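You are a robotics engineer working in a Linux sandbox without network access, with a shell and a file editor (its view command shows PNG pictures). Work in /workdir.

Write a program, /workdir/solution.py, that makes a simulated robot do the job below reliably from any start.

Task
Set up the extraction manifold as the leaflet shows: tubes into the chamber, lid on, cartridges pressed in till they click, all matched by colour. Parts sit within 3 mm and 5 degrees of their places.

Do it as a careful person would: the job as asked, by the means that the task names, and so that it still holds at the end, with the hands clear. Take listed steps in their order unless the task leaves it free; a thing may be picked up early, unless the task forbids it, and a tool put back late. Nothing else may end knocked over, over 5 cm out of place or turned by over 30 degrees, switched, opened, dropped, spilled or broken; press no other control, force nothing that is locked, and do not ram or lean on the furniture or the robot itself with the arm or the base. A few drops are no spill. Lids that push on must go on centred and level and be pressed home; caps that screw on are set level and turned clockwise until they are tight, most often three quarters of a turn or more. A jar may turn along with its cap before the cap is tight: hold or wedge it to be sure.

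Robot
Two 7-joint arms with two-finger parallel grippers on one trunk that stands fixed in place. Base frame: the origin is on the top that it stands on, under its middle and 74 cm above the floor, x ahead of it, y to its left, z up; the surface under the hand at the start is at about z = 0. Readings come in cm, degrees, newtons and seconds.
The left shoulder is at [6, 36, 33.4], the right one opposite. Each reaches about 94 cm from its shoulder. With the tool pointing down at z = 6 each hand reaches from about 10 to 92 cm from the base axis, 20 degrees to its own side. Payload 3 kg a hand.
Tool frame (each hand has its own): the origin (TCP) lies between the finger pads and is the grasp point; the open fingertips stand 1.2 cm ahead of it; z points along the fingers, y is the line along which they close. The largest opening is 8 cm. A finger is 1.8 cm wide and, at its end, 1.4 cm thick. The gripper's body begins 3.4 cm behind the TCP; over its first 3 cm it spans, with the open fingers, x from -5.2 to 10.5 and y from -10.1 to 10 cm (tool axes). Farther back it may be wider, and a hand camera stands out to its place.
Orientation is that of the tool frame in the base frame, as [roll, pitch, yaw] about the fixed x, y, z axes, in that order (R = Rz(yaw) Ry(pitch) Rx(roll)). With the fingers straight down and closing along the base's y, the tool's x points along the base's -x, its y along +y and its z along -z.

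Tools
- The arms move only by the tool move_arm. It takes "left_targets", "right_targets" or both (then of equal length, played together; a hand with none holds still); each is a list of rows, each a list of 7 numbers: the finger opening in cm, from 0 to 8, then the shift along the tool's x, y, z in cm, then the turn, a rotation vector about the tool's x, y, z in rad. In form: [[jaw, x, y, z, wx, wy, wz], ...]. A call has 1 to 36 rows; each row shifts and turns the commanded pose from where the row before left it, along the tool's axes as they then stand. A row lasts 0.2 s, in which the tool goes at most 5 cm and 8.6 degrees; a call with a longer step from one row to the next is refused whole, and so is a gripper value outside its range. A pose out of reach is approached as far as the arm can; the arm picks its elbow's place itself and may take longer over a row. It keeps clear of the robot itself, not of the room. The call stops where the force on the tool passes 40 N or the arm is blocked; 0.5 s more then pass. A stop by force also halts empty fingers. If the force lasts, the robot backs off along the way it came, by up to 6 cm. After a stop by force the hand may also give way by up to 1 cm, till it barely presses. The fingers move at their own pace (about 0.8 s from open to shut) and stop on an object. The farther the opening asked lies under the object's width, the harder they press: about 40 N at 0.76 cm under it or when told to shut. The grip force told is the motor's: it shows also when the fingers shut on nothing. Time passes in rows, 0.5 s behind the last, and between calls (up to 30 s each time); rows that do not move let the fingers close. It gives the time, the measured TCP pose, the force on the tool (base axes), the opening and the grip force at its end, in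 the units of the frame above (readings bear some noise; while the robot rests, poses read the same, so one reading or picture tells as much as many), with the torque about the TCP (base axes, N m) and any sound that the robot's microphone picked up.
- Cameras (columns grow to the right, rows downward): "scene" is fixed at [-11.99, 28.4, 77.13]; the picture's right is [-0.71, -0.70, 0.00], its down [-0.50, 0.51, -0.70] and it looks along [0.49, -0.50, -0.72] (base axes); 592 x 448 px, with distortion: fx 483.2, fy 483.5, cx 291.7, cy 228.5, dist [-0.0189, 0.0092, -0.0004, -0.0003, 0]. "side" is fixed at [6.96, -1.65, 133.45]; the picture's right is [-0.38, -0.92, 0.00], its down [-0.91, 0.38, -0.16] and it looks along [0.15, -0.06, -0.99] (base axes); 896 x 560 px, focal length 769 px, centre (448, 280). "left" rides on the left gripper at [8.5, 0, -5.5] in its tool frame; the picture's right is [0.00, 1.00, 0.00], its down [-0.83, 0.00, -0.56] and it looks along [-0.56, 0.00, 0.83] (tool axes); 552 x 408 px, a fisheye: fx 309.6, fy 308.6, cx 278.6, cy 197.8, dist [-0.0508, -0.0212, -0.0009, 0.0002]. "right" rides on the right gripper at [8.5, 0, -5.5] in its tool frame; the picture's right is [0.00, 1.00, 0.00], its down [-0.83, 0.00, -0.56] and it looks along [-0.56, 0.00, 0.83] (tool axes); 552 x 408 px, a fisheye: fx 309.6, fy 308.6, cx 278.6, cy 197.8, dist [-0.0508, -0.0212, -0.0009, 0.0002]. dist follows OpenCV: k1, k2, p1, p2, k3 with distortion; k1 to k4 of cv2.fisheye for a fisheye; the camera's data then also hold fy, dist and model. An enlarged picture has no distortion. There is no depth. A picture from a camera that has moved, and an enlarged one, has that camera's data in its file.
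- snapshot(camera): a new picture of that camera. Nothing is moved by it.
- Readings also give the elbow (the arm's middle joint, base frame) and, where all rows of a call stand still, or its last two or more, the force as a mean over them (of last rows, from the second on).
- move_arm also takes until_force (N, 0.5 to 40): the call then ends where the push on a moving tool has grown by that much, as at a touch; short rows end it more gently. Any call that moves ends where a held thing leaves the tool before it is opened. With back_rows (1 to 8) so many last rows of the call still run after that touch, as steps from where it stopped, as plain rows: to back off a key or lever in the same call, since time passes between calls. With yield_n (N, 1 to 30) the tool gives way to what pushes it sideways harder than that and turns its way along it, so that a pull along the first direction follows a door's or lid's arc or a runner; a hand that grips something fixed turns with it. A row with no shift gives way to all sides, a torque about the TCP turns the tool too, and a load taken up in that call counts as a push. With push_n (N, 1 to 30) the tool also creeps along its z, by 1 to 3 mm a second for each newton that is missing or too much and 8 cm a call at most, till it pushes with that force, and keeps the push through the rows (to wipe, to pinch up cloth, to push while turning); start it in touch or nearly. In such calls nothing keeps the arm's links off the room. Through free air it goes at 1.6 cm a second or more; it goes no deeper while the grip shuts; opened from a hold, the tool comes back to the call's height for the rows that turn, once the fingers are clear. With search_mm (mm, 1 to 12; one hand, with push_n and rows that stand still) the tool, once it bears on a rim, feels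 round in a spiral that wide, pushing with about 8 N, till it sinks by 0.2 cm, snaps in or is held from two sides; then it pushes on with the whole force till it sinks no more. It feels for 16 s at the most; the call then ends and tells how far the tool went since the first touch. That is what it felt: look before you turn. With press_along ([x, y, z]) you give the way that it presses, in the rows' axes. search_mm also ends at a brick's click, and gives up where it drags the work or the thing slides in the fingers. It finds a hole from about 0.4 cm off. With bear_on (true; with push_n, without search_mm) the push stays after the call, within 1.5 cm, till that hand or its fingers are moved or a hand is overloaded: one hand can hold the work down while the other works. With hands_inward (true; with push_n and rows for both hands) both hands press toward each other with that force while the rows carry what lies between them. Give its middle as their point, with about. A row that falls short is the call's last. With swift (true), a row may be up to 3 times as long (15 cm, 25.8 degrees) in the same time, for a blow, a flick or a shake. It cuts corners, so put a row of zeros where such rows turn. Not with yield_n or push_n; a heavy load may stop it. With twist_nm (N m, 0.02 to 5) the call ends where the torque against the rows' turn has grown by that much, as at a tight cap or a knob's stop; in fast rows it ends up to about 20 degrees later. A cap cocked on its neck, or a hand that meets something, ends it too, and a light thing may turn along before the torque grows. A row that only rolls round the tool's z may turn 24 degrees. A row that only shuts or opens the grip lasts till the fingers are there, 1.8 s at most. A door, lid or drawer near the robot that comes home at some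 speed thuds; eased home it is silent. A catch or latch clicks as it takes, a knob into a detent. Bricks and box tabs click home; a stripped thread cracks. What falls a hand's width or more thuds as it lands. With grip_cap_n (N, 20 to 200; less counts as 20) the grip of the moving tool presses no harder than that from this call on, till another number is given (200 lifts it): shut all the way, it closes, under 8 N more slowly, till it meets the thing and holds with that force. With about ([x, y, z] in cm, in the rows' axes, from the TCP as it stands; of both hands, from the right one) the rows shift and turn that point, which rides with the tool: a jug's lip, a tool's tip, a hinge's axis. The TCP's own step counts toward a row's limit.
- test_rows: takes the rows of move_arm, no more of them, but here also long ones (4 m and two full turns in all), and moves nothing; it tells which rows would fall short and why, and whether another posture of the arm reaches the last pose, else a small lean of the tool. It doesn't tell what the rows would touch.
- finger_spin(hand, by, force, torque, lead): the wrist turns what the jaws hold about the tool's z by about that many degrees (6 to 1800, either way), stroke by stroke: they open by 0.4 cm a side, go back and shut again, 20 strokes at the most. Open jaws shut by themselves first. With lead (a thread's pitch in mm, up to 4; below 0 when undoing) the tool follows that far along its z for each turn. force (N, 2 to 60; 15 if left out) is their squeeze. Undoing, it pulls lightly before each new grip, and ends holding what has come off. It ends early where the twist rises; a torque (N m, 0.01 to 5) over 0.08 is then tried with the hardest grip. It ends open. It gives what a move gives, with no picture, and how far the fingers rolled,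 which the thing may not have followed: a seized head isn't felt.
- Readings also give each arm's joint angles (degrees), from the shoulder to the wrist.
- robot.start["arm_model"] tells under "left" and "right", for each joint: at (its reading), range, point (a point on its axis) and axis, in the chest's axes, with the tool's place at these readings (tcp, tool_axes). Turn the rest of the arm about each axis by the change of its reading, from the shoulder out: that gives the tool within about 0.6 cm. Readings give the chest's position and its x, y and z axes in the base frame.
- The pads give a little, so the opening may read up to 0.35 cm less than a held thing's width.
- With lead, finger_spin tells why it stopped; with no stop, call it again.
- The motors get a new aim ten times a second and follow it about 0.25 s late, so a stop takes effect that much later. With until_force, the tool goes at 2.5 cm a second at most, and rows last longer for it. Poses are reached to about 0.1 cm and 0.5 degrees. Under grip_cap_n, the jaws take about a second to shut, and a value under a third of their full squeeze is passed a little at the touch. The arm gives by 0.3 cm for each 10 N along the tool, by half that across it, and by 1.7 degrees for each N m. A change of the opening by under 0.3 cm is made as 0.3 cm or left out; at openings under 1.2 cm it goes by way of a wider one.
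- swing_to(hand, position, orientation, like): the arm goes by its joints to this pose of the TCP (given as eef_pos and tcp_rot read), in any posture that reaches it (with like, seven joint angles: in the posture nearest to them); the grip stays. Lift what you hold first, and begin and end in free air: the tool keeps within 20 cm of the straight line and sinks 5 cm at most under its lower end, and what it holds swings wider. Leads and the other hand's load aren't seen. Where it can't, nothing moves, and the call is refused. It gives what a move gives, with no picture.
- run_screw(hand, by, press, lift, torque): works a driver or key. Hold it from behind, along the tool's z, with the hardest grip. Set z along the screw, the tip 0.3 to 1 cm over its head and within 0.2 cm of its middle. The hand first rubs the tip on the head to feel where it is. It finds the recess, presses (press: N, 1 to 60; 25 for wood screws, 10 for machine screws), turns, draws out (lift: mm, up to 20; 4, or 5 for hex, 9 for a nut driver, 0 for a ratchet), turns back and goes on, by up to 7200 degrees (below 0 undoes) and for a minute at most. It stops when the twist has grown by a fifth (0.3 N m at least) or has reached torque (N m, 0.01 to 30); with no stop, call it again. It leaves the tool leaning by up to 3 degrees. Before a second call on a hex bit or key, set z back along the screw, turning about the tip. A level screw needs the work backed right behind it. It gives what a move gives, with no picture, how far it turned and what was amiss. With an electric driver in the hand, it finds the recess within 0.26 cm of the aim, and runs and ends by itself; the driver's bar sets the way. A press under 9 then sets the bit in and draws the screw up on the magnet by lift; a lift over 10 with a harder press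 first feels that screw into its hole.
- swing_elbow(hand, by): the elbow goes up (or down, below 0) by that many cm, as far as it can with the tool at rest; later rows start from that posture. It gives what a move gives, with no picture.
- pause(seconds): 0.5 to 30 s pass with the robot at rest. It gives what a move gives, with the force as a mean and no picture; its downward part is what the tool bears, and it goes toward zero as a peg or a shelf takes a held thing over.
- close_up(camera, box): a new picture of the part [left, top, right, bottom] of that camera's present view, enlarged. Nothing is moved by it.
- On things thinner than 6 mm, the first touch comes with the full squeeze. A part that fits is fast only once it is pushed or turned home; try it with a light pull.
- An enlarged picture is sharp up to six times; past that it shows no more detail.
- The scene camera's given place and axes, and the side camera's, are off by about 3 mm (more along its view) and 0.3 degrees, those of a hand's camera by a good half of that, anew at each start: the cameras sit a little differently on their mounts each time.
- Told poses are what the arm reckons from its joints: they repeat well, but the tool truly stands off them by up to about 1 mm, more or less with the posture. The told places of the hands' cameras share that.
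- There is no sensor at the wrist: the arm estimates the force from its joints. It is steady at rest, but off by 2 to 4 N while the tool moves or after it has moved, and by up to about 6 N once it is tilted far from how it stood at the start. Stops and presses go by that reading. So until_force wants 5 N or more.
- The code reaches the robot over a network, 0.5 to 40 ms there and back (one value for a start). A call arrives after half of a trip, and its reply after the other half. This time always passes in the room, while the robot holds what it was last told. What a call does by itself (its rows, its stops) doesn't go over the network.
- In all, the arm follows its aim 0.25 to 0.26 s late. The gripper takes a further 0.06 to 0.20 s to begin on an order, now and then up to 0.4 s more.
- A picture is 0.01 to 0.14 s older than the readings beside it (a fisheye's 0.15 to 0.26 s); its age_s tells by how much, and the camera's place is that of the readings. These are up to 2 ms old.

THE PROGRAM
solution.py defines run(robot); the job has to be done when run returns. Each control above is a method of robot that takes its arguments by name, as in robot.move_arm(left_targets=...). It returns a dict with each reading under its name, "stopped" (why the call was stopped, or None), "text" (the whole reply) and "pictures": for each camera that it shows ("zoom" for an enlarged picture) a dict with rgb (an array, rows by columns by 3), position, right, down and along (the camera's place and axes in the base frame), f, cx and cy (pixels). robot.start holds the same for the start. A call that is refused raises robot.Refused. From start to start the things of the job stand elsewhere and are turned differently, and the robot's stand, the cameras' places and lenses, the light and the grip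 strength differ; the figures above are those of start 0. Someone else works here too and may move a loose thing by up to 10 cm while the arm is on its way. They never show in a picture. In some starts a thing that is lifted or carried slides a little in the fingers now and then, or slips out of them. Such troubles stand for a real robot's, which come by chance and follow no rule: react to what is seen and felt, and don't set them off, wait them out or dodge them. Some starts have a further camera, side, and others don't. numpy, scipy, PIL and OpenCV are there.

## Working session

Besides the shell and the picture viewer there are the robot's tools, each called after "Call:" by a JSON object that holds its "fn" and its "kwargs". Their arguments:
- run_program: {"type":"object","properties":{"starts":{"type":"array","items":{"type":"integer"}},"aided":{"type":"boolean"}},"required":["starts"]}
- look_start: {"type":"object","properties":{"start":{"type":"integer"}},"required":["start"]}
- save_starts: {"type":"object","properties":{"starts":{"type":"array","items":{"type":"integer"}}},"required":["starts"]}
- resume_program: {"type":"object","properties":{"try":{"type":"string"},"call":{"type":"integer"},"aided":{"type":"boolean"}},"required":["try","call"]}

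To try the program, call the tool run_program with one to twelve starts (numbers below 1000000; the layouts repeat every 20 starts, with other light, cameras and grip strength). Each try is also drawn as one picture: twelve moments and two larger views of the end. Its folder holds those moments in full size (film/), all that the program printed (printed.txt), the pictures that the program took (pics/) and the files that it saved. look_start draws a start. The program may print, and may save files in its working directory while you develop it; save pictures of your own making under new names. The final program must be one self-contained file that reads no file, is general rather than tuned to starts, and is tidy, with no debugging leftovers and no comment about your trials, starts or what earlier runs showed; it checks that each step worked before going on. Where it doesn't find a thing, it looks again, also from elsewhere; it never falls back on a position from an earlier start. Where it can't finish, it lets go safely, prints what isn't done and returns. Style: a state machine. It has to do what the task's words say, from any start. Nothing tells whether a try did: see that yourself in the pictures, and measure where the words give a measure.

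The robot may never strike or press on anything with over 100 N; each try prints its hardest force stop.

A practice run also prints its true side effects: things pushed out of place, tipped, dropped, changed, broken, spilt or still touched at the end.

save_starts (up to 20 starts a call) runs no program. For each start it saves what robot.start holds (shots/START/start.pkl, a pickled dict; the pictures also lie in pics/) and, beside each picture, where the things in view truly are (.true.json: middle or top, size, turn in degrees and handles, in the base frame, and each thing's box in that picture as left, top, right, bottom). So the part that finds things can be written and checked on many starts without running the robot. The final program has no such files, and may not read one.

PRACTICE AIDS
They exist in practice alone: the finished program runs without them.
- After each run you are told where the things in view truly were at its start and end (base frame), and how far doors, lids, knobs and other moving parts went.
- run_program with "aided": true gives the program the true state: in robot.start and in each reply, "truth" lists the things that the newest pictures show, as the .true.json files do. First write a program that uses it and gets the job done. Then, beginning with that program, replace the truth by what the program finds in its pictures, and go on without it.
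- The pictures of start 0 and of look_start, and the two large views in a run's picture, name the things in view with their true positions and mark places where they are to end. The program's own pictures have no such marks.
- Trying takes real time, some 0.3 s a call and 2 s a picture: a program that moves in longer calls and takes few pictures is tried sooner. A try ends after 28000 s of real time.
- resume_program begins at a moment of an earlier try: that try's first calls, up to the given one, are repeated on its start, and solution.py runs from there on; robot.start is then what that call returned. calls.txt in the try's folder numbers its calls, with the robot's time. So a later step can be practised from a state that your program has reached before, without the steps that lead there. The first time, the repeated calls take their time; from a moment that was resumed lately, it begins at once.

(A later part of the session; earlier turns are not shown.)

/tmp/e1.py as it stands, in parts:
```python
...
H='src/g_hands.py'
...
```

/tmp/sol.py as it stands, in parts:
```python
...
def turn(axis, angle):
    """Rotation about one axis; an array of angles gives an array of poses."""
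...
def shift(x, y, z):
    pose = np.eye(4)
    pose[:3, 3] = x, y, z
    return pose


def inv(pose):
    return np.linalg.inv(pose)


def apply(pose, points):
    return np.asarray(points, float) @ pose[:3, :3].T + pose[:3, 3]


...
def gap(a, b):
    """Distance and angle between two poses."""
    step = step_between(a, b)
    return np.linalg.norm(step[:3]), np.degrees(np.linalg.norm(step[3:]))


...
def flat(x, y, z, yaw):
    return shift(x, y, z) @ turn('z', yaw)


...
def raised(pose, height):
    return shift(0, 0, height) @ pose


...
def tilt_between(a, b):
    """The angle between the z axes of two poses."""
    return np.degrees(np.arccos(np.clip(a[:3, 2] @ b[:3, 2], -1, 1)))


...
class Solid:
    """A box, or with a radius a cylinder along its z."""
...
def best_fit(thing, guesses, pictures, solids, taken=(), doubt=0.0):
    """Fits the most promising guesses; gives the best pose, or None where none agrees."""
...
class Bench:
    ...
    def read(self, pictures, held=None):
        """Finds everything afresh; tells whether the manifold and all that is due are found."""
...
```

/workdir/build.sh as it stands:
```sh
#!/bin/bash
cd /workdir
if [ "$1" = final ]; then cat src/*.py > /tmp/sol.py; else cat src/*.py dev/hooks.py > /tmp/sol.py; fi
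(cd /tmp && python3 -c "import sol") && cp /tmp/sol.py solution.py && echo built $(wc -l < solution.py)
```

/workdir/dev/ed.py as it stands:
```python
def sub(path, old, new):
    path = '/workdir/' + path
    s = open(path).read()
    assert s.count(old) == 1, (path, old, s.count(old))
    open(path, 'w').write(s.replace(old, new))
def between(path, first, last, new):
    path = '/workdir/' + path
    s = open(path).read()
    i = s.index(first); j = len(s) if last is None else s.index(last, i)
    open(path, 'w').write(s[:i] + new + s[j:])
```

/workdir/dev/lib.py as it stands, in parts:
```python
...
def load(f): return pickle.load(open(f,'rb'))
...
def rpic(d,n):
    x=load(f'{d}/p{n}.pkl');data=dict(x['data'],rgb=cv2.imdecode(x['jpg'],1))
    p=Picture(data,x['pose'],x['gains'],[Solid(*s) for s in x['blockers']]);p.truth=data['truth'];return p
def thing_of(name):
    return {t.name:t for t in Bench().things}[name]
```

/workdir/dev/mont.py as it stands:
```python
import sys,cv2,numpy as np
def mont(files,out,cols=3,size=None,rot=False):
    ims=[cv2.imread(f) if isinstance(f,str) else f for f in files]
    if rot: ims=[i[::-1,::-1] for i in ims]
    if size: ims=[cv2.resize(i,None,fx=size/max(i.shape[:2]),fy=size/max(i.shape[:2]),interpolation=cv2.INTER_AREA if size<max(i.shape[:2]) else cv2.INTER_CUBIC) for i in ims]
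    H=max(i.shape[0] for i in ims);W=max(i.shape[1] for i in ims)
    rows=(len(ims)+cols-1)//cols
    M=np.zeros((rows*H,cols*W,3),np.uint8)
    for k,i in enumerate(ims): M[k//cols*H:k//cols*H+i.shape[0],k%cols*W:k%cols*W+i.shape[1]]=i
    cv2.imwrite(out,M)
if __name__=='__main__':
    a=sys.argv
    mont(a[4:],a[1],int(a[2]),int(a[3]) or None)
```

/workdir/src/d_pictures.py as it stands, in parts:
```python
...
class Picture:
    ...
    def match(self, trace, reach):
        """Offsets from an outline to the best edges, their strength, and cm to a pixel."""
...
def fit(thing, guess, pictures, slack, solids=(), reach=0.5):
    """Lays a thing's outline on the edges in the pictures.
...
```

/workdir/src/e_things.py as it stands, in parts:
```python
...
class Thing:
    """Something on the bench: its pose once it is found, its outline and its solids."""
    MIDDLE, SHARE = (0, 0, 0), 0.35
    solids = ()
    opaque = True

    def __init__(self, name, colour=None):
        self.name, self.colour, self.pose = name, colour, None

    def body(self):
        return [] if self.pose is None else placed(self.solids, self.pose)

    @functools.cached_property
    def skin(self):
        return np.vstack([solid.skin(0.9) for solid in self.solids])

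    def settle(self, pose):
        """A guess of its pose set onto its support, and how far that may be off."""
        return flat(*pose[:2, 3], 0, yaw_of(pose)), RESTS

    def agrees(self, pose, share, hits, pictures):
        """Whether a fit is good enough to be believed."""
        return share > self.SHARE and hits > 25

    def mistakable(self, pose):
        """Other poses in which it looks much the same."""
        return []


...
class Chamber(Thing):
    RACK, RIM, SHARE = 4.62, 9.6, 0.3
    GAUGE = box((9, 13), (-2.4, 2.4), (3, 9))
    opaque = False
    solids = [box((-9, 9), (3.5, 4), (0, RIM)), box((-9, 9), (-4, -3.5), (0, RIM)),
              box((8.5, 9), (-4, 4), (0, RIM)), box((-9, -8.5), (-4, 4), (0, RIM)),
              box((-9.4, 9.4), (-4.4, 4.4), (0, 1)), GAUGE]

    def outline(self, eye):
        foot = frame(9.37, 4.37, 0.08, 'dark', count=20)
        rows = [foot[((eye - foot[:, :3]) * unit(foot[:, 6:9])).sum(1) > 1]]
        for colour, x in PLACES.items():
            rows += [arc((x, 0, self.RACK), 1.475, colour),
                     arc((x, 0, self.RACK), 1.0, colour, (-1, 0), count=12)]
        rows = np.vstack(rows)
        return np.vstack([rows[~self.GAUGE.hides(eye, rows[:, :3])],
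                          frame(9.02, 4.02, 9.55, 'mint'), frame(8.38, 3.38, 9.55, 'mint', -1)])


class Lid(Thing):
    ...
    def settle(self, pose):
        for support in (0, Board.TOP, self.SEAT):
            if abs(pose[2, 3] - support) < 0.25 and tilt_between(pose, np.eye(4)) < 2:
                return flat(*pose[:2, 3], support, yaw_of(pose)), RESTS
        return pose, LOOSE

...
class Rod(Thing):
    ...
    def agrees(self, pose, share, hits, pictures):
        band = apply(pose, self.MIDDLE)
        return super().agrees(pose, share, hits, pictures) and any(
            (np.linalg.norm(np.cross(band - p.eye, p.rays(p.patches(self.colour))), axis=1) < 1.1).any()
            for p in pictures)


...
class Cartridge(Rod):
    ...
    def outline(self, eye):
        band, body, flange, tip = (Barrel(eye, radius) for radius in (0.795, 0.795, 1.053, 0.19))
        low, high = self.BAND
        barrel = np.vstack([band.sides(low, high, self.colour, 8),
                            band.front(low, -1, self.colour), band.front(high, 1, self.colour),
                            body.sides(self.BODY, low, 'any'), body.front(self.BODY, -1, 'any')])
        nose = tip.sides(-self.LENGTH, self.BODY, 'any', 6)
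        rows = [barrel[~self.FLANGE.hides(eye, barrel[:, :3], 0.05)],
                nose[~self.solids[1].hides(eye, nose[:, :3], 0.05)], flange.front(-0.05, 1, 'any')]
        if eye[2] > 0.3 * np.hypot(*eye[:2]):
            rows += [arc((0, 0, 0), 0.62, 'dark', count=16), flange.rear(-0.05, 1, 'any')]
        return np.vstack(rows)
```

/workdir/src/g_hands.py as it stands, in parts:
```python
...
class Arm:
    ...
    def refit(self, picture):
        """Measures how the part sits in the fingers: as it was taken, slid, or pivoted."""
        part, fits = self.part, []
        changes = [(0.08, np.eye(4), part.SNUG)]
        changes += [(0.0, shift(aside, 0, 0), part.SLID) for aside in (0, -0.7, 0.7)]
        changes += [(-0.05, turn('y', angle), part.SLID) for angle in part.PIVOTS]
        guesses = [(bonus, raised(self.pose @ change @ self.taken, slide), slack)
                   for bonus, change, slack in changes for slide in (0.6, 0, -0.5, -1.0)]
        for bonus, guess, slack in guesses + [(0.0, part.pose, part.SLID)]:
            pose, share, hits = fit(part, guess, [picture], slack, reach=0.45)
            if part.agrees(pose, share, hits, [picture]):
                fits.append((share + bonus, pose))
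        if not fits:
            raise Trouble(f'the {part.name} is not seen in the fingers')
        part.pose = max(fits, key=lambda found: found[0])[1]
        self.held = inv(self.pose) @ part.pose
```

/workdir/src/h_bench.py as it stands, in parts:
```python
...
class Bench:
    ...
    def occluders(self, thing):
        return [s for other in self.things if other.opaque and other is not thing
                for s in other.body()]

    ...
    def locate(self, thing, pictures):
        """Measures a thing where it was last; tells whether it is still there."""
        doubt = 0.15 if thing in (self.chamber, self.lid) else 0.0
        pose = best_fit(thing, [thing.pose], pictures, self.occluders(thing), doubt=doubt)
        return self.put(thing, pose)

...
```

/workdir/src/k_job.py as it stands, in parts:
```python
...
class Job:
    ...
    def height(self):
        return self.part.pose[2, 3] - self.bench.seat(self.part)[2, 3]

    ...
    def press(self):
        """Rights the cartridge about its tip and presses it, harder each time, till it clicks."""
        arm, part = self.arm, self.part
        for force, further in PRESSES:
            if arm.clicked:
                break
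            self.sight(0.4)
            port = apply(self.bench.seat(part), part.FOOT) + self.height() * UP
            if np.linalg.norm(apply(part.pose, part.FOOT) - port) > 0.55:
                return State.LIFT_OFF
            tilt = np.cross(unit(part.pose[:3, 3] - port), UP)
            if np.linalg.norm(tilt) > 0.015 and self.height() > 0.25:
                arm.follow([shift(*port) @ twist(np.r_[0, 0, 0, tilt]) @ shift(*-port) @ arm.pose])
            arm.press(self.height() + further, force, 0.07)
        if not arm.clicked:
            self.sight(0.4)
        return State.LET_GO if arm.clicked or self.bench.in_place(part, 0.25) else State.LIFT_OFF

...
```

View /tmp/a.png

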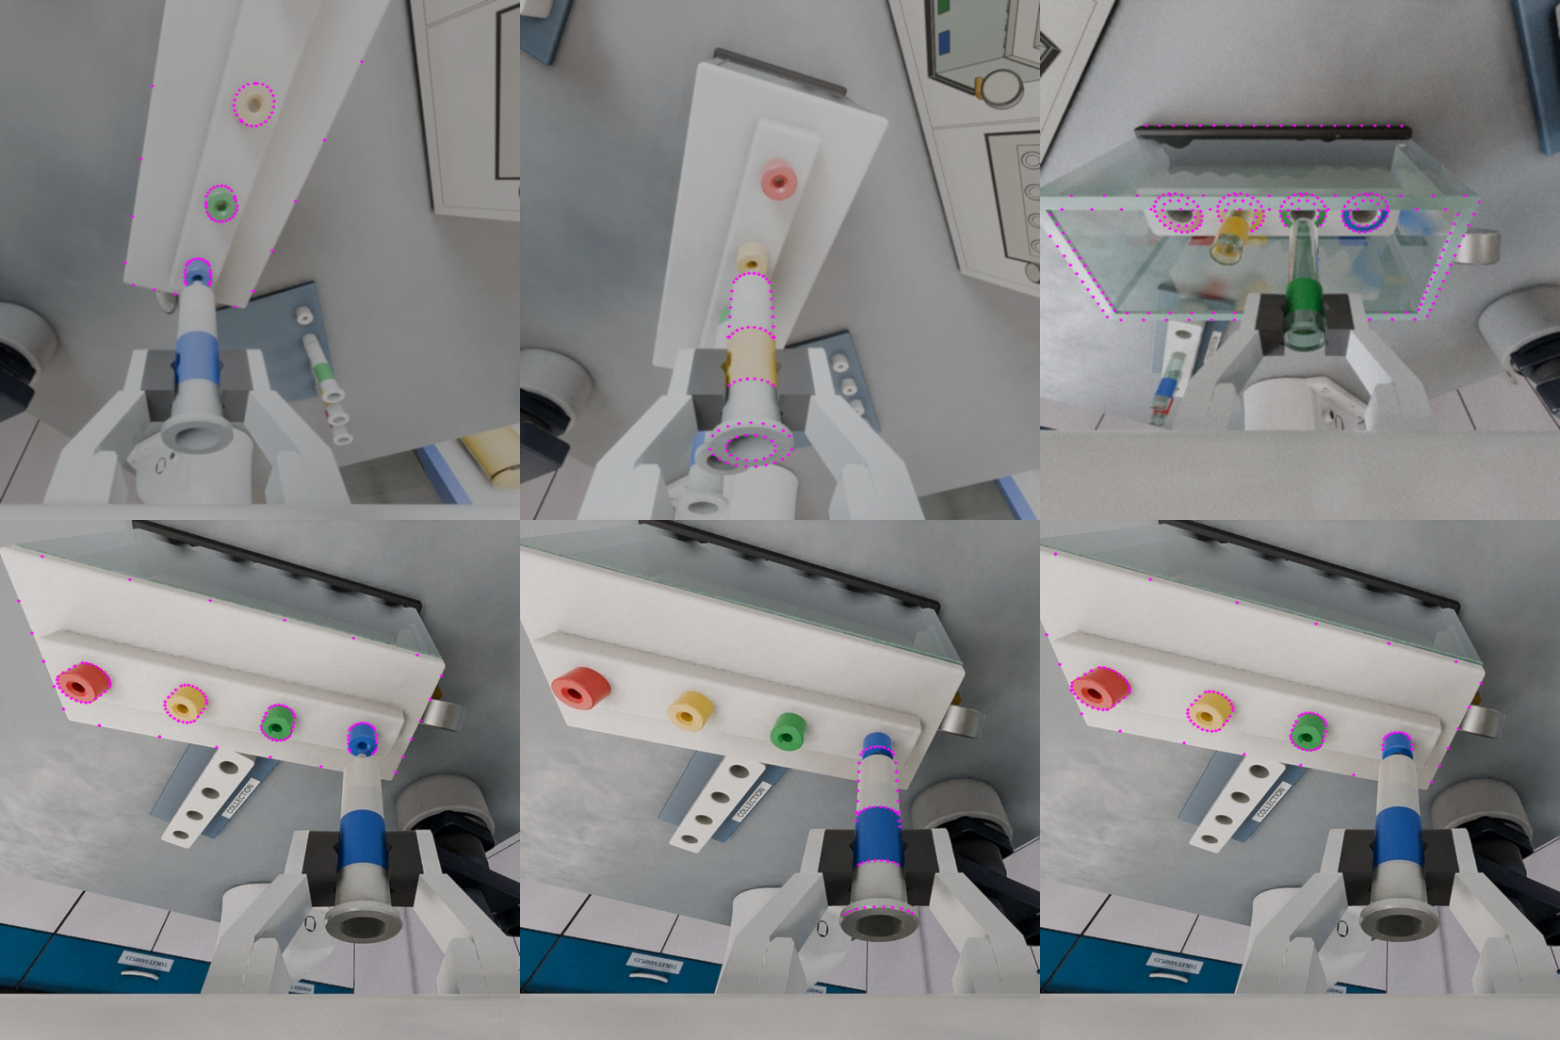

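```bash
cd /workdir && cat src/d_pictures.py && cat > /tmp/mis.py <<'E'
import re,glob,numpy as np
E=[]
for d in sorted(glob.glob('/workdir/runs/02[1-5]*')):
    L=open(d+'/log.txt').read().split('\n')
    for i,l in enumerate(L):
        if l.startswith('  inhand'):
            m=re.match(r'  fit(\d+) (.*?) p\[.*share (\S+) hits (\S+).*ERR \[([^\]]*)\] tilt (\S+)',L[i-1])
            if not m: continue
            e=np.array(m[5].split(),float);E.append(e)
            if np.linalg.norm(e)>.25: print(d[-11:],m[1],m[2],m[3],m[4],e,m[6],l)
print(len(E),np.median(np.abs(E),0))
E
python3 /tmp/mis.py
```

```text
# --------------------------------------------------------------------------- pictures

COLOURS = ('blue', 'green', 'yellow', 'red')
TINTS = {'blue': (-0.3, -0.7, 1.0), 'green': (-0.7, 1.0, -0.3), 'yellow': (0.5, 0.5, -1.0),
         'red': (1.0, -0.7, -0.3), 'mint': (-2.0, 2.0, 0.0), 'light': (0.5, 0.5, 0.5),
         'dark': (-0.5, -0.5, -0.5), 'slate': (-1.2, -0.4, 0.8), 'any': (0.6, 0.6, 0.6)}
HUES = {'blue': (206, 240), 'green': (108, 155), 'yellow': (30, 58), 'red': (350, 378)}
FAINTEST = {'blue': 40, 'green': 22, 'yellow': 34, 'red': 38}


def edges(points, tangents, outward, tint):
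    """Points of an outline; the tint is stronger on their inner side, 'any' on either."""
    columns = np.broadcast_arrays(points, tangents, outward, np.array(TINTS[tint]))
    return np.c_[np.hstack(columns), np.full(len(points), tint == 'any')]


def line(a, b, outward, tint, count=8):
    along_it = ((np.arange(count) + 0.5) / count)[:, None]
    return edges(a + along_it * np.subtract(b, a), np.subtract(b, a), outward, tint)


def arc(centre, radius, tint, outward=(1, 0), middle=0.0, half=np.pi, count=24):
    """Part of a level circle; outward is given as (away from the centre, up)."""
    count = int(round(count * half / np.pi))
    angles = middle + half * (2 * np.arange(count) + 1 - count) / max(count, 1)
    spokes = np.stack([np.cos(angles), np.sin(angles), 0 * angles], 1)
    return edges(centre + radius * spokes, np.cross(UP, spokes),
                 outward[0] * spokes + outward[1] * UP, tint)


def frame(x, y, z, tint, outward=1, count=14):
    """A level rectangle by its half sizes."""
    corners = np.array([[x, y, z], [-x, y, z], [-x, -y, z], [x, -y, z]])
    return np.vstack([line(a, b, outward * (a + b) * [1, 1, 0], tint, count)
                      for a, b in zip(corners, np.roll(corners, 1, 0))])


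class Barrel:
    """The lines that an upright cylinder shows to an eye."""

    def __init__(self, eye, radius, x=0.0):
        self.radius, self.foot = radius, np.array([x, 0.0, 0.0])
        self.facing = np.arctan2(eye[1], eye[0] - x)
        self.half = np.arccos(min(1.0, radius / (np.hypot(eye[0] - x, eye[1]) + 1e-9)))

    def sides(self, low, high, tint, count=6):
        spokes = [np.array([np.cos(a), np.sin(a), 0]) for a in
                  (self.facing - self.half, self.facing + self.half)]
        return np.vstack([line(self.foot + self.radius * s + low * UP,
                               self.foot + self.radius * s + high * UP, s, tint,
                               count * (self.half > 0.3)) for s in spokes])

    def front(self, z, up, tint):
        return arc(self.foot + z * UP, self.radius, tint, (0, up), self.facing, 0.85 * self.half)

    def rear(self, z, up, tint):
        return arc(self.foot + z * UP, self.radius, tint, (0, up), self.facing + np.pi,
                   np.pi - 1.1 * self.half)


class Picture:
    """An enlarged, white-balanced picture with the camera's pose and what blocks its view."""

    def __init__(self, data, pose, gains, blockers=()):
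        self.rgb = data['rgb'].astype(np.float32) * np.float32(gains)
        self.pose, self.back, self.eye = pose, inv(pose), pose[:3, 3]
        self.focal, self.centre = data['f'], np.array([data['cx'], data['cy']]) - 0.5
        self.blockers = list(blockers)
        self.patches = functools.cache(self.find_patches)

    def project(self, points):
        local = apply(self.back, points)
        return self.centre + self.focal * local[..., :2] / np.maximum(local[..., 2:], 1e-3)

    def rays(self, pixels):
        local = np.c_[(pixels - self.centre) / self.focal, np.ones(len(pixels))]
        return unit(local @ self.pose[:3, :3].T)

    def on_level(self, pixels, height):
        rays = self.rays(pixels)
        return self.eye + rays * (height - self.eye[2]) / np.minimum(rays[:, 2:], -1e-3)

    def shows(self, points, solids=()):
        pixels = self.project(points)
        shown = ((pixels > 4) & (pixels < np.array(self.rgb.shape[1::-1]) - 5)).all(1)
        for solid in [*self.blockers, *solids]:
            if shown.any():
                shown[shown] = ~solid.hides(self.eye, points[shown], 0.04)
        return shown

    def colour_at(self, points):
        pixels = self.project(points).astype(np.float32)
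        return cv2.remap(self.rgb, pixels[..., 0], pixels[..., 1], cv2.INTER_LINEAR,
                         borderMode=cv2.BORDER_REPLICATE)

    def find_patches(self, colour):
        """The middles of the patches of one colour."""
        hue, saturation, value = cv2.split(cv2.cvtColor(
            cv2.GaussianBlur(self.rgb, (0, 0), 1.0), cv2.COLOR_RGB2HSV))
        first, last = HUES[colour]
        chroma = saturation * value * ((hue - first) % 360 < last - first)
        found = []
        for least in FAINTEST[colour] * np.array([1, 1.6, 2.3]):
            mask = (chroma > least).astype(np.uint8)
            _, _, stats, middles = cv2.connectedComponentsWithStats(mask)
            area = stats[1:, cv2.CC_STAT_AREA] / self.focal ** 2
            found.append(middles[1:][(area > 1e-4) & (area < 0.1)])
        return np.vstack(found)

    def trace(self, thing, pose, solids):
        """The visible points of a thing's outline, the direction across it, and its tints."""
        rows = thing.outline(apply(inv(pose), self.eye))
        points = apply(pose, rows[:, :3])
        across = unit(np.cross(points - self.eye, rows[:, 3:6] @ pose[:3, :3].T))
        across *= np.sign((across * (rows[:, 6:9] @ pose[:3, :3].T)).sum(1))[:, None]
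        shown = self.shows(points, solids)
        return points[shown], across[shown], rows[shown, 9:12], rows[shown, 12] > 0

    def profiles(self, trace, offsets):
        points, across, tints, _ = trace
        colours = self.colour_at(points[:, None] + offsets[..., None] * across[:, None])
        return (colours * tints[:, None]).sum(-1)

    def match(self, trace, reach):
        """Offsets from an outline to the best edges, their strength, and cm to a pixel."""
        grain = np.linalg.norm(trace[0] - self.eye, axis=1) / self.focal
        steps = np.linspace(-1, 1, 25)
        reach = np.maximum(reach, 5 * grain)
        fall = -4 * gaussian_filter1d(self.profiles(trace, reach[:, None] * steps), 1.6, order=1,
                                      mode='nearest')
        fall = np.where(trace[3][:, None], np.abs(fall), fall)
        peaks = (fall[:, 1:-1] >= fall[:, :-2]) & (fall[:, 1:-1] >= fall[:, 2:])
        best = 1 + np.argmax(peaks * fall[:, 1:-1] * (1 - 0.6 * steps[1:-1] ** 2), 1)
        before, peak, after = (fall[np.arange(len(best)), best + i] for i in (-1, 0, 1))
        between = np.clip((before - after) / np.minimum(before - 2 * peak + after, -1e-6), -1, 1)
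        strength = np.clip((peak * peaks.any(1) - 4) / 14, 0, 1)
        return reach * (steps[best] + between / 24), strength, reach, grain


def contrast(thing, pose, pictures):
    """A quick measure of how well a thing at this pose agrees with the pictures' colours."""
    total = 0.0
    for picture in pictures:
        trace = picture.trace(thing, pose, ())
        if len(trace[0]):
            inner, outer = picture.profiles(trace, np.array([[-0.22, 0.22]])).T
            step = np.where(trace[3], 0.5 * np.abs(inner - outer), inner - outer)
            total += (np.clip(step / 40, -1, 1) - 0.1).sum()
    return total


def fit(thing, guess, pictures, slack, solids=(), reach=0.5):
    """Lays a thing's outline on the edges in the pictures.

    The slack tells how far off the guess may be, along and about its own axes. Gives the
    pose, the share of the visible outline that lies on edges, and that number of points.
    """
    prior = np.diag(1 / np.r_[slack[:3], np.radians(slack[3:])] ** 2)
    views = []
    for picture in pictures:
        points = picture.trace(thing, guess, ())[0]
        if len(points):
            views.append((picture, [solid for solid in solids
                                    if solid.hides(picture.eye, points[::4], 1.0).any()]))
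    pose, hits, count = guess, 0.0, 0
    for span in reach * np.array([1, 0.7, 0.4, 0.2, 0.1, 0.05]):
        found = []
        for picture, in_the_way in views:
            trace = picture.trace(thing, pose, in_the_way)
            if len(trace[0]):
                found.append(np.column_stack([*trace[:2], *picture.match(trace, span)]))
        if not found:
            return guess, 0.0, 0.0
        found = np.vstack(found)
        points, across = apply(inv(pose), found[:, :3]), found[:, 3:6] @ pose[:3, :3]
        offset, strength, width, grain = found[:, 6:].T
        slope = np.c_[across, np.cross(points, across)]
        drift, step = step_between(guess, pose), np.zeros(6)
        for softness in (0.6, 0.4, 0.25, 0.25):
            miss = (offset - slope @ step) / (softness * width)
            weight = strength / (1 + miss ** 2) ** 2 / (0.3 * width + 0.01) ** 2
            step = np.linalg.solve(slope.T * weight @ slope + prior,
                                   slope.T * weight @ offset - prior @ drift)
        pose = pose @ twist(step)
        hits = (strength / (1 + ((offset - slope @ step) / (1.2 * grain + 0.02)) ** 4)).sum()
        count = len(offset)
    return pose, hits / count, hits
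021_start11 63 blue cartridge 0.68 52 [-0.25 -0.5  -1.6 ] 8.1/1   inhand x -1.20 z +0.95 turned 7.7
021_start18 36 red tube 0.81 41 [-0.04 -0.34  0.04] 2.8/1   inhand x +0.01 z -0.02 turned 2.5
021_start18 38 red tube 0.75 38 [-0.12 -0.25 -0.01] 0.3/3   inhand x +0.00 z -0.01 turned 1.9
021_start19 27 blue tube 0.80 42 [ 0.21 -0.26  0.09] 3.6/1   inhand x +0.00 z +0.00 turned 3.3
021_start19 31 blue tube 0.71 37 [ 0.14 -0.21  0.03] 0.4/2   inhand x +0.03 z -0.00 turned 1.9
/021_start2 14 green tube 0.86 49 [ 0.05  0.33 -0.47] 1.7/1   inhand x -0.53 z +0.74 turned 1.7
/021_start3 34 red tube 0.69 37 [0.27 0.16 0.07] 4.0/0   inhand x +0.02 z -0.09 turned 2.9
024_start10 38 red tube 0.76 39 [-0.04 -0.31  0.01] 1.6/1   inhand x +0.03 z -0.05 turned 1.9
024_start10 40 red tube 0.82 42 [-0.06 -0.4   0.03] 1.2/2   inhand x +0.11 z -0.13 turned 3.1
024_start10 42 red tube 0.78 40 [-0.02 -0.35  0.02] 0.4/3   inhand x +0.03 z -0.07 turned 3.3
/024_start3 34 red tube 0.73 39 [ 0.24  0.16 -0.01] 3.4/0   inhand x +0.02 z -0.02 turned 2.2
/024_start3 67 yellow cartridge 0.52 39 [ 0.25 -0.5  -0.78] 8.5/4   inhand x -0.97 z -0.31 turned 4.8
/024_start3 128 green cartridge 0.56 39 [0.23 0.16 0.07] 3.2/6   inhand x +1.12 z -0.07 turned 33.5
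/024_start3 210 green cartridge 0.57 28 [-0.16 -0.66 -0.85] 18.0/14   inhand x -0.66 z -0.55 turned 9.7
/024_start3 212 green cartridge 0.67 33 [-0.27 -0.75 -0.66] 5.1/4   inhand x -0.88 z -0.38 turned 14.9
/024_start3 214 green cartridge 0.59 28 [-0.25 -0.76 -0.51] 2.2/9   inhand x -0.74 z -0.47 turned 12.8
/024_start8 33 blue tube 0.65 36 [ 0.15 -0.03 -0.36] 2.2/3   inhand x -0.43 z +0.31 turned 4.3
/024_start9 31 blue tube 0.81 42 [-0.11  0.01 -0.29] 2.7/3   inhand x -0.38 z +0.29 turned 4.2
/024_start9 33 blue tube 0.85 44 [-0.14  0.05 -0.31] 0.7/6   inhand x -0.37 z +0.29 turned 3.9
/024_start9 37 blue tube 0.80 41 [ 0.2  -0.18  0.08] 3.4/0   inhand x +0.02 z -0.09 turned 5.1
025_start11 36 blue tube 0.71 38 [-0.22 -0.14  0.05] 1.3/1   inhand x +0.01 z +0.03 turned 2.0
025_start11 64 blue cartridge 0.88 47 [-0.2   0.4  -0.47] 5.1/3   inhand x -0.56 z +0.42 turned 0.2
025_start13 103 red cartridge 0.72 56 [ 0.23  0.05 -0.17] 0.5/1   inhand x +0.02 z +0.10 turned 1.0
497 [0.05 0.05 0.04]
```

```bash
cd /workdir && export OMP_NUM_THREADS=1 OPENBLAS_NUM_THREADS=1 && cat > dev/t_refit.py <<'E'
import sys;sys.path.insert(0,'/workdir/dev')
from lib import *
import re
def cases(d):
    L=open(d+'/log.txt').read().split('\n');F=load(d+'/fits.pkl');out=[];first=True;hand='left';st=''
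    for i,l in enumerate(L):
        if l.startswith('=='): st=l.split()[1]
        if l.startswith(('== FETCH','== HAND_OVER')): first=True
        m=re.match(r'   #\d+ t\d+ (\w) ',l)
        if m: hand={'l':'left','r':'right'}[m[1]]
        if l.startswith('  inhand'):
            m=re.match(r'  fit(\d+) (.*?) p\[.*share (\S+) hits (\S+).*ERR \[([^\]]*)\] tilt (\S+)',L[i-1])
            if not m or m[2]=='lid': continue
            f=F[int(m[1])];tool=f['tool'][hand];held=inv(tool)@f['result'][0];w=l.split()
            if first:
                up=tool[2,:3];taken=shift(held[0,3]-float(w[2]),0,held[2,3]-float(w[4]))@turn('y',np.degrees(np.arctan2(up[0],up[2])));prev=taken;first=False
            mid=(0,0,-3.75 if 'tube' in m[2] else -3.65)
            out.append(dict(d=d,k=int(m[1]),name=m[2],p=f['pics'][0],tool=tool,taken=taken,prev=prev,true=apply(f['result'][0],mid)-np.array(m[5].split(),float),mid=mid,tilt=float(m[6].split('/')[1]),st=st))
            prev=held
    return out
def work(d):
    R=[]
    for c in cases(d):
        part=thing_of(c['name']);p=rpic(d,c['p']);H=[]
        ch=[('snug',np.eye(4),part.SNUG)]+[(f'a{a}',shift(a,0,0),part.SLID) for a in(0,-.7,.7)]+[(f'p{a}',turn('y',a),part.SLID) for a in part.PIVOTS]
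        G=[(n,s,raised(c['tool']@m@c['taken'],s),sl) for n,m,sl in ch for s in(.6,0,-.5,-1)]+[('prev',0,c['tool']@c['prev'],part.SLID),('prevsnug',0,c['tool']@c['prev'],part.SNUG)]
        for n,s,g,sl in G:
            pose,share,hits=fit(part,g,[p],sl,reach=.45)
            if part.agrees(pose,share,hits,[p]): H.append((n,s,pose,share,hits))
        c['H']=H;R.append(c)
    return R
if __name__=='__main__':
    from multiprocessing import Pool
    D=[d for d in sorted(sum([glob.glob(f'/workdir/runs/{a}*') for a in sys.argv[1:]],[])) if os.path.exists(d+'/fits.pkl')]
    pickle.dump(sum(Pool(2).map(work,D,1),[]),open('/tmp/refit.pkl','wb'))
E
time python3 dev/t_refit.py 021 024 025
```

```text
real	1m20.438s
user	2m32.680s
sys	0m0.626s
```

```bash
cd /workdir && export OMP_NUM_THREADS=1 OPENBLAS_NUM_THREADS=1 && cat > /tmp/r2.py <<'E'
import sys;sys.path.insert(0,'/workdir/dev')
from lib import *
C=load('/tmp/refit.pkl');print(len(C))
def ev(score,show=False):
    E=[];T=[];tube=[]
    for c in C:
        if not c['H']:continue
        h=max(c['H'],key=lambda h:score(c,*h));e=np.linalg.norm(apply(h[2],c['mid'])-c['true']);E.append(e);tube.append('tube' in c['name'])
        T.append(abs(tilt_between(h[2],np.eye(4))-c['tilt']))
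        if show and e>.3:
            b=min(c['H'],key=lambda h:np.linalg.norm(apply(h[2],c['mid'])-c['true']))
            print(c['d'][-11:],c['k'],c['name'],c['st'],f"got {h[0]} {h[1]} sh {h[3]:.2f} hits {h[4]:.0f} e {e:.2f} | best {b[0]} {b[1]} sh {b[3]:.2f} hits {b[4]:.0f} e {np.linalg.norm(apply(b[2],c['mid'])-c['true']):.2f}")
    E=np.array(E);tube=np.array(tube);T=np.array(T)
    return f"tube mean {E[tube].mean():.3f} >.3 {(E[tube]>.3).sum()} tilt {T[tube].mean():.2f}| cart mean {E[~tube].mean():.3f} >.3 {(E[~tube]>.3).sum()} tilt {T[~tube].mean():.2f}"
bon=lambda n:.08 if n=='snug' else -.05 if n[0]=='p' and n[:4]!='prev' else -9 if n=='prevsnug' else 0
print('now',ev(lambda c,n,s,p,sh,h:sh+bon(n),True))
def aside(c,p):
    # sideways shift of the rod's axis at the pads, relative to before
    o=[]
    for T in(inv(c['tool'])@p,c['prev']):
        a=T[:3,2];o.append((T[:3,3]-a*(T[:3,3]@a)))
    return np.linalg.norm(o[0]-o[1])
for k in(0,.002,.004,.008):
  for w in(0,.1,.2,.4):
    print(k,w,ev(lambda c,n,s,p,sh,h:sh+bon(n)+k*h-w*aside(c,p)))
print(ev(lambda c,n,s,p,sh,h:sh+bon(n)+.004*h-.2*aside(c,p),True))
E
python3 /tmp/r2.py
```

```text
450
021_start18 36 red tube ALIGN got snug 0 sh 0.80 hits 41 e 0.33 | best p-10 0 sh 0.56 hits 30 e 0.09
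/021_start2 14 green tube ALIGN got a-0.7 -1 sh 0.85 hits 48 e 0.57 | best snug 0 sh 0.75 hits 40 e 0.07
/021_start3 34 red tube ALIGN got snug 0 sh 0.69 hits 37 e 0.32 | best a-0.7 0 sh 0.58 hits 31 e 0.24
/021_start3 38 red tube ALIGN got a0 -0.5 sh 0.77 hits 42 e 0.38 | best a-0.7 0 sh 0.77 hits 42 e 0.20
024_start10 38 red tube ALIGN got snug 0 sh 0.74 hits 38 e 0.32 | best p-10 0 sh 0.62 hits 33 e 0.10
024_start10 40 red tube ALIGN got prev 0 sh 0.82 hits 42 e 0.41 | best p-10 0 sh 0.77 hits 39 e 0.28
024_start10 42 red tube ALIGN got snug 0 sh 0.77 hits 39 e 0.31 | best p-10 -0.5 sh 0.62 hits 33 e 0.20
/024_start3 128 green cartridge INSERT got prev 0 sh 0.58 hits 40 e 0.32 | best prev 0 sh 0.58 hits 40 e 0.32
/024_start3 210 green cartridge ALIGN got snug 0.6 sh 0.73 hits 36 e 0.53 | best a0 0.6 sh 0.72 hits 37 e 0.33
/024_start3 212 green cartridge ALIGN got a0 0.6 sh 0.81 hits 42 e 0.33 | best a0 0.6 sh 0.81 hits 42 e 0.33
025_start11 58 blue cartridge PRESS got a-0.7 -0.5 sh 0.81 hits 44 e 0.53 | best prev 0 sh 0.77 hits 60 e 0.06
025_start11 64 blue cartridge PRESS got a-0.7 -0.5 sh 0.93 hits 48 e 0.49 | best a0 0 sh 0.81 hits 63 e 0.08
now tube mean 0.127 >.3 7 tilt 0.76| cart mean 0.109 >.3 5 tilt 0.90
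0 0 tube mean 0.127 >.3 7 tilt 0.76| cart mean 0.109 >.3 5 tilt 0.90
0 0.1 tube mean 0.126 >.3 7 tilt 0.78| cart mean 0.111 >.3 6 tilt 0.93
0 0.2 tube mean 0.125 >.3 7 tilt 0.79| cart mean 0.111 >.3 6 tilt 0.93
0 0.4 tube mean 0.126 >.3 8 tilt 0.80| cart mean 0.114 >.3 5 tilt 0.93
0.002 0 tube mean 0.135 >.3 11 tilt 0.75| cart mean 0.108 >.3 4 tilt 0.89
0.002 0.1 tube mean 0.127 >.3 7 tilt 0.78| cart mean 0.109 >.3 5 tilt 0.91
0.002 0.2 tube mean 0.126 >.3 7 tilt 0.79| cart mean 0.109 >.3 5 tilt 0.93
0.002 0.4 tube mean 0.127 >.3 9 tilt 0.80| cart mean 0.111 >.3 5 tilt 0.93
0.004 0 tube mean 0.141 >.3 17 tilt 0.78| cart mean 0.108 >.3 4 tilt 0.88
0.004 0.1 tube mean 0.127 >.3 9 tilt 0.77| cart mean 0.109 >.3 4 tilt 0.93
0.004 0.2 tube mean 0.127 >.3 9 tilt 0.78| cart mean 0.109 >.3 5 tilt 0.94
0.004 0.4 tube mean 0.127 >.3 9 tilt 0.80| cart mean 0.110 >.3 5 tilt 0.93
0.008 0 tube mean 0.154 >.3 24 tilt 0.82| cart mean 0.108 >.3 4 tilt 0.92
0.008 0.1 tube mean 0.132 >.3 12 tilt 0.74| cart mean 0.109 >.3 5 tilt 0.94
0.008 0.2 tube mean 0.128 >.3 9 tilt 0.76| cart mean 0.108 >.3 5 tilt 0.95
0.008 0.4 tube mean 0.128 >.3 10 tilt 0.79| cart mean 0.110 >.3 5 tilt 0.95
021_start18 36 red tube ALIGN got snug 0 sh 0.80 hits 41 e 0.33 | best p-10 0 sh 0.56 hits 30 e 0.09
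021_start19 27 blue tube ALIGN got a0 -0.5 sh 0.80 hits 42 e 0.35 | best a-0.7 -0.5 sh 0.67 hits 36 e 0.19
021_start19 31 blue tube ALIGN got a0 -0.5 sh 0.77 hits 40 e 0.31 | best p-10 -0.5 sh 0.57 hits 30 e 0.15
/021_start2 16 green tube ALIGN got a-0.7 -1 sh 0.87 hits 50 e 0.64 | best snug 0 sh 0.80 hits 42 e 0.07
/021_start3 34 red tube ALIGN got snug 0 sh 0.69 hits 37 e 0.32 | best a-0.7 0 sh 0.58 hits 31 e 0.24
024_start10 38 red tube ALIGN got snug 0 sh 0.74 hits 38 e 0.32 | best p-10 0 sh 0.62 hits 33 e 0.10
024_start10 40 red tube ALIGN got prev 0 sh 0.82 hits 42 e 0.41 | best p-10 0 sh 0.77 hits 39 e 0.28
024_start10 42 red tube ALIGN got snug 0 sh 0.77 hits 39 e 0.31 | best p-10 -0.5 sh 0.62 hits 33 e 0.20
/024_start3 128 green cartridge INSERT got prev 0 sh 0.58 hits 40 e 0.32 | best prev 0 sh 0.58 hits 40 e 0.32
/024_start3 210 green cartridge ALIGN got snug 0.6 sh 0.73 hits 36 e 0.53 | best a0 0.6 sh 0.72 hits 37 e 0.33
/024_start3 212 green cartridge ALIGN got a0 0.6 sh 0.81 hits 42 e 0.33 | best a0 0.6 sh 0.81 hits 42 e 0.33
/024_start3 214 green cartridge ALIGN got prev 0 sh 0.77 hits 39 e 0.59 | best a0 0.6 sh 0.79 hits 40 e 0.28
/024_start9 33 blue tube ALIGN got a0 -0.5 sh 0.84 hits 43 e 0.34 | best snug -0.5 sh 0.77 hits 39 e 0.10
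025_start14 80 yellow cartridge PRESS got snug -0.5 sh 0.66 hits 53 e 0.55 | best a0.7 0.6 sh 0.75 hits 59 e 0.09
tube mean 0.127 >.3 9 tilt 0.78| cart mean 0.109 >.3 5 tilt 0.94
```

```bash
cd /workdir && export OMP_NUM_THREADS=1 OPENBLAS_NUM_THREADS=1 && cat src/f_search.py | sed -n 1,60p; cat > /tmp/moved.py <<'E'
import sys;sys.path.insert(0,'/workdir/dev')
from lib import *
rng=np.random.default_rng(0)
def work(d):
    F=load(d+'/fits.pkl');R=[]
    F=[f for f in F if f['name'] in('lid','chamber') and f['state'] in('align','press','check','inspect','fetch') and f['reach']>.2]
    for f in F[::2]:
        th=thing_of(f['name']);P=[rpic(d,n) for n in f['pics']];S=[Solid(*s) for s in f['solids']];T=f['result'][0];w=[]
        for k in range(4):
            a=rng.uniform(0,6.28) if k else rng.choice([0,np.pi]);r=rng.uniform(1.5,10)
            g=T@flat(r*np.cos(a),r*np.sin(a),0,rng.uniform(-1,1)*(15 if k>1 else 0));g,sl=th.settle(g)
            p,sh,h=fit(th,g,P,sl,S)
            if gap(p,T)[0]>.5 and h>25: w.append(sh)
        R.append((f['name'],f['result'][1],w,d[-11:],f['state']))
    return R
from multiprocessing import Pool
R=sum(Pool(2).map(work,[d for d in sorted(glob.glob('/workdir/runs/02[45]*'))],1),[])
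for n in('lid','chamber'):
    t=np.array([r[1] for r in R if r[0]==n]);w=np.array(sum([r[2] for r in R if r[0]==n],[]))
    print(n,len(t),np.sort(t)[:12].round(2),'wrong',len(w),np.sort(w)[::-1][:25].round(2))
E
python3 /tmp/moved.py
```

```text
# --------------------------------------------------------------------------- finding things

def spots(pictures, colour, height, solids, radius=0.0):
    """Places at this height where the pictures agree on a patch that no solid explains.

    With a radius, the patch is taken to be on the near side of an upright cylinder.
    """
    seen = []
    for picture in pictures:
        patches = picture.patches(colour)
        patches = patches[picture.shows(picture.on_level(patches, 0), solids)]
        points = picture.on_level(patches, height)
        seen.append(points + 0.8 * radius * unit((points - picture.eye) * [1, 1, 0]))
    points = np.vstack(seen)
    points = points[(np.abs(points[:, :2] - [30, 0]) < [27, 65]).all(1)]
    views, votes, pull = np.zeros(len(points)), np.zeros(len(points)), np.zeros_like(points)
    for picture, own in zip(pictures, seen):
        views += picture.shows(picture.on_level(picture.project(points), 0), solids)
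        if len(own) and len(points):
            misses = own[np.linalg.norm(own - points[:, None], axis=2).argmin(1)] - points
            vote = np.maximum(0, 1 - (misses ** 2).sum(1) / 1.8)
            votes += vote
            pull += vote[:, None] * misses
    found = []
    for i in np.argsort(-votes):
        point = points[i] + pull[i] / votes[i]
        agreed = views[i] < 3 or votes[i] > 1.4
        if agreed and all(np.linalg.norm(point - other) > 0.6 for other in found):
            found.append(point)
    return found


def row_guesses(pictures, foot, height, solids):
    """Poses for a thing at height 'foot' that bears the four colours in a row."""
    found = {colour: spots(pictures, colour, foot + height, solids) for colour in COLOURS}
    for a, b in itertools.combinations(COLOURS, 2):
        for p, q in itertools.product(found[a], found[b]):
            axis = unit(p - q)
            if abs(np.linalg.norm(p - q) - (PLACES[a] - PLACES[b])) < 0.7:
                x, y, _ = (p + q - axis * (PLACES[a] + PLACES[b])) / 2
                yield flat(x, y, foot, np.degrees(np.arctan2(axis[1], axis[0])))


def rod_guesses(pictures, rod, solids):
    """Poses for a tube or cartridge that stands in its holder or lies."""
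    band = np.mean(rod.BAND)
    for point in spots(pictures, rod.colour, rod.STORED + band, solids, rod.RADIUS):
        yield shift(*point[:2], rod.STORED)
    for height in (1.0, 1.9):
        for point in spots(pictures, rod.colour, height, solids):
            lying = [flat(*point, yaw) @ turn('y', 90) @ shift(0, 0, -band)
                     for yaw in range(0, 180, 15)]
            pose = max(lying, key=lambda pose: contrast(rod, pose, pictures))
            yield pose
            yield from rod.mistakable(pose)


def best_fit(thing, guesses, pictures, solids, taken=(), doubt=0.0):
lid 127 [0.69 0.72 0.73 0.74 0.75 0.75 0.77 0.77 0.78 0.79 0.79 0.8 ] wrong 20 [0.46 0.43 0.37 0.35 0.35 0.33 0.32 0.32 0.31 0.31 0.3  0.27 0.27 0.27 0.26 0.25 0.25 0.23 0.2  0.13]
chamber 97 [0.47 0.51 0.52 0.56 0.56 0.57 0.57 0.59 0.59 0.59 0.59 0.61] wrong 100 [0.43 0.42 0.4  0.36 0.35 0.33 0.33 0.32 0.32 0.31 0.31 0.31 0.31 0.31 0.31 0.29 0.29 0.28 0.27 0.27 0.26 0.26 0.26 0.26 0.25]
```

```bash
cd /workdir && export OMP_NUM_THREADS=1 OPENBLAS_NUM_THREADS=1 && sed -i 's/if eye\[2\] > 0.3 \* np.hypot/if eye[2] > 0.19 * np.hypot/' src/e_things.py && python3 dev/t_refit.py 021 024 025 && python3 /tmp/r2.py | sed -n 1,22p; sed -n 60,142p src/f_search.py
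```

```text
450
021_start18 36 red tube ALIGN got snug 0 sh 0.80 hits 41 e 0.33 | best p-10 0 sh 0.56 hits 30 e 0.09
/021_start2 14 green tube ALIGN got a-0.7 -1 sh 0.85 hits 48 e 0.57 | best snug 0 sh 0.75 hits 40 e 0.07
/021_start3 34 red tube ALIGN got snug 0 sh 0.69 hits 37 e 0.32 | best a-0.7 0 sh 0.58 hits 31 e 0.24
/021_start3 38 red tube ALIGN got a0 -0.5 sh 0.77 hits 42 e 0.38 | best a-0.7 0 sh 0.77 hits 42 e 0.20
024_start10 38 red tube ALIGN got snug 0 sh 0.74 hits 38 e 0.32 | best p-10 0 sh 0.62 hits 33 e 0.10
024_start10 40 red tube ALIGN got prev 0 sh 0.82 hits 42 e 0.41 | best p-10 0 sh 0.77 hits 39 e 0.28
024_start10 42 red tube ALIGN got snug 0 sh 0.77 hits 39 e 0.31 | best p-10 -0.5 sh 0.62 hits 33 e 0.20
/024_start3 128 green cartridge INSERT got prev 0 sh 0.58 hits 40 e 0.32 | best prev 0 sh 0.58 hits 40 e 0.32
now tube mean 0.127 >.3 7 tilt 0.76| cart mean 0.104 >.3 1 tilt 0.87
0 0 tube mean 0.127 >.3 7 tilt 0.76| cart mean 0.104 >.3 1 tilt 0.87
0 0.1 tube mean 0.126 >.3 7 tilt 0.78| cart mean 0.106 >.3 3 tilt 0.90
0 0.2 tube mean 0.125 >.3 7 tilt 0.79| cart mean 0.108 >.3 4 tilt 0.92
0 0.4 tube mean 0.126 >.3 8 tilt 0.80| cart mean 0.110 >.3 4 tilt 0.93
0.002 0 tube mean 0.135 >.3 11 tilt 0.75| cart mean 0.104 >.3 1 tilt 0.87
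0.002 0.1 tube mean 0.127 >.3 7 tilt 0.78| cart mean 0.104 >.3 1 tilt 0.87
0.002 0.2 tube mean 0.126 >.3 7 tilt 0.79| cart mean 0.106 >.3 2 tilt 0.90
0.002 0.4 tube mean 0.127 >.3 9 tilt 0.80| cart mean 0.109 >.3 4 tilt 0.92
0.004 0 tube mean 0.141 >.3 17 tilt 0.78| cart mean 0.103 >.3 1 tilt 0.86
0.004 0.1 tube mean 0.127 >.3 9 tilt 0.77| cart mean 0.105 >.3 1 tilt 0.88
0.004 0.2 tube mean 0.127 >.3 9 tilt 0.78| cart mean 0.105 >.3 2 tilt 0.90
0.004 0.4 tube mean 0.127 >.3 9 tilt 0.80| cart mean 0.108 >.3 3 tilt 0.93
def best_fit(thing, guesses, pictures, solids, taken=(), doubt=0.0):
    """Fits the most promising guesses; gives the best pose, or None where none agrees."""
    tried, fits = [], []

    def attempt(guess):
        guess, slack = thing.settle(guess)
        pose, share, hits = fit(thing, guess, pictures, slack, solids)
        if share > 0.6 * thing.SHARE and gap(guess, pose)[0] > 0.25:
            pose, share, hits = fit(thing, pose, pictures, slack, solids)
        good = (thing.agrees(pose, share - doubt, hits, pictures)
                and clearance(apply(pose, thing.MIDDLE), taken) > 0)
        fits.append((good, share ** 2 * hits, pose))

    for guess in sorted(guesses, key=lambda pose: -contrast(thing, pose, pictures)):
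        gaps = [gap(guess, other) for other in tried]
        if len(tried) < 24 and all(d > 0.6 or a > 4 for d, a in gaps):
            tried.append(guess)
            attempt(guess)
    for _, _, pose in sorted(fits, key=lambda found: found[:2])[-3:]:
        for other in thing.mistakable(pose):
            attempt(other)
    good, _, pose = max(fits, key=lambda found: found[:2], default=(False, 0, None))
    return pose if good else None


def board_guesses(pictures, board, taken):
    """Poses at which the pictures show a slate-blue border of the board's size."""
    cell, corner = 0.4, np.array([0.0, -70.0])
    grid = np.stack(np.meshgrid(np.arange(160), np.arange(350), indexing='ij'), -1) * cell + corner
    points = np.dstack([grid, np.full(grid.shape[:2], board.TOP)])
    votes, views = np.zeros((2, *grid.shape[:2]), np.float32)
    for picture in pictures:
        shown = picture.shows(points.reshape(-1, 3)).reshape(votes.shape)
        red, green, blue = cv2.split(picture.colour_at(points))
        bluish = np.clip((blue - red - 3) / (0.12 * blue + 1), 0, 1)
        votes += shown * bluish * (abs(red + blue - 2 * green) < 15)
        views += shown
    slate = votes / np.maximum(views, 1.5)
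    for solid in taken:
        slate[solid.distance(points) < 0.5] = 0
    patch = (np.indices((71, 71, 1)).transpose(1, 2, 3, 0)[:, :, 0] - [35, 35, 0]) * cell
    for yaw in range(0, 180, 5):
        beyond = (np.abs(apply(turn('z', -yaw), patch)[..., :2]) - board.HALF).max(-1)
        border = np.where(np.abs(beyond) < 1.2, -np.sign(beyond), 0).astype(np.float32)
        match = cv2.filter2D(slate, -1, border / (border > 0).sum())
        peaks = (match == cv2.dilate(match, np.ones((31, 31)))) & (match > 0.15)
        yield from (flat(x, y, 0, yaw) for x, y in grid[peaks])


def landmarks(pictures):
    """Points above the bench that two pictures both show, from the texture round them."""
    sift, matcher = cv2.SIFT_create(1500), cv2.BFMatcher(crossCheck=True)
    marked = [(p, *sift.detectAndCompute(np.uint8(np.clip(p.rgb.mean(2), 0, 255)), None))
              for p in pictures]
    found = [np.zeros((0, 3))]
    for (a, keys_a, looks_a), (b, keys_b, looks_b) in itertools.combinations(marked, 2):
        if keys_a and keys_b and np.linalg.norm(b.eye - a.eye) > 3:
            pairs = matcher.match(looks_a, looks_b)
            u = a.rays(np.array([keys_a[m.queryIdx].pt for m in pairs]))
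            v = b.rays(np.array([keys_b[m.trainIdx].pt for m in pairs]))
            normal = np.cross(u, v)
            depth = (np.cross(b.eye - a.eye, v) * normal).sum(1) / ((normal ** 2).sum(1) + 1e-9)
            points = a.eye + depth[:, None] * u
            meet = np.abs(unit(normal) @ (b.eye - a.eye)) < 0.15
            found.append(points[meet & (points[:, 2] > 1) & (points[:, 2] < 27)])
    return np.vstack(found)


def find_leaflet(leaflet, pictures):
    """Finds the leaflet as the leaning plane that holds the most landmarks."""
    points = landmarks(pictures)
    points = points[(points[:, 0] > 25) & (points[:, 0] < 80)]
    most = 15
    for yaw in range(-50, 51) if len(points) else ():
        local = apply(turn('z', -yaw), points)
        foot = local[:, 0] - local[:, 2] * np.tan(np.radians(leaflet.LEAN))
        near = np.abs(foot[:, None] - foot) < 0.3
        on_it = near[near.sum(1).argmax()]
        if on_it.sum() > most:
            most = on_it.sum()
            leaflet.pose = turn('z', yaw) @ shift(np.median(foot[on_it]), 0, 0)
            leaflet.span(*np.percentile(local[on_it, 1], [1, 99]))
    return most > 15
```

```bash
cd /workdir && cat > /tmp/e2.py <<'E'
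exec(open('/workdir/dev/ed.py').read())
sub('src/k_job.py',"> 0.015 and self.height() > 0.25:","> 0.015 and 0.25 < self.height() < 0.75:")
sub('src/g_hands.py',"if part.agrees(pose, share, hits, [picture]):","if part.agrees(pose, 1.2 * share, hits, [picture]):")
sub('src/h_bench.py','''        doubt = 0.15 if thing in (self.chamber, self.lid) else 0.0
        pose = best_fit(thing, [thing.pose], pictures, self.occluders(thing), doubt=doubt)
''','''        pose = best_fit(thing, [thing.pose], pictures, self.occluders(thing), doubt=thing.doubt)
        if pose is None:
            thing.doubt /= 2
''')
sub('src/e_things.py','''    solids = ()
    opaque = True
''','''    solids = ()
    opaque, doubt = True, 0.0
''')
sub('src/e_things.py',"    opaque = False\n","    opaque, doubt = False, 0.15\n")
E
python3 /tmp/e2.py && ./build.sh && rm -f log.txt
```

```text
built 1939
```

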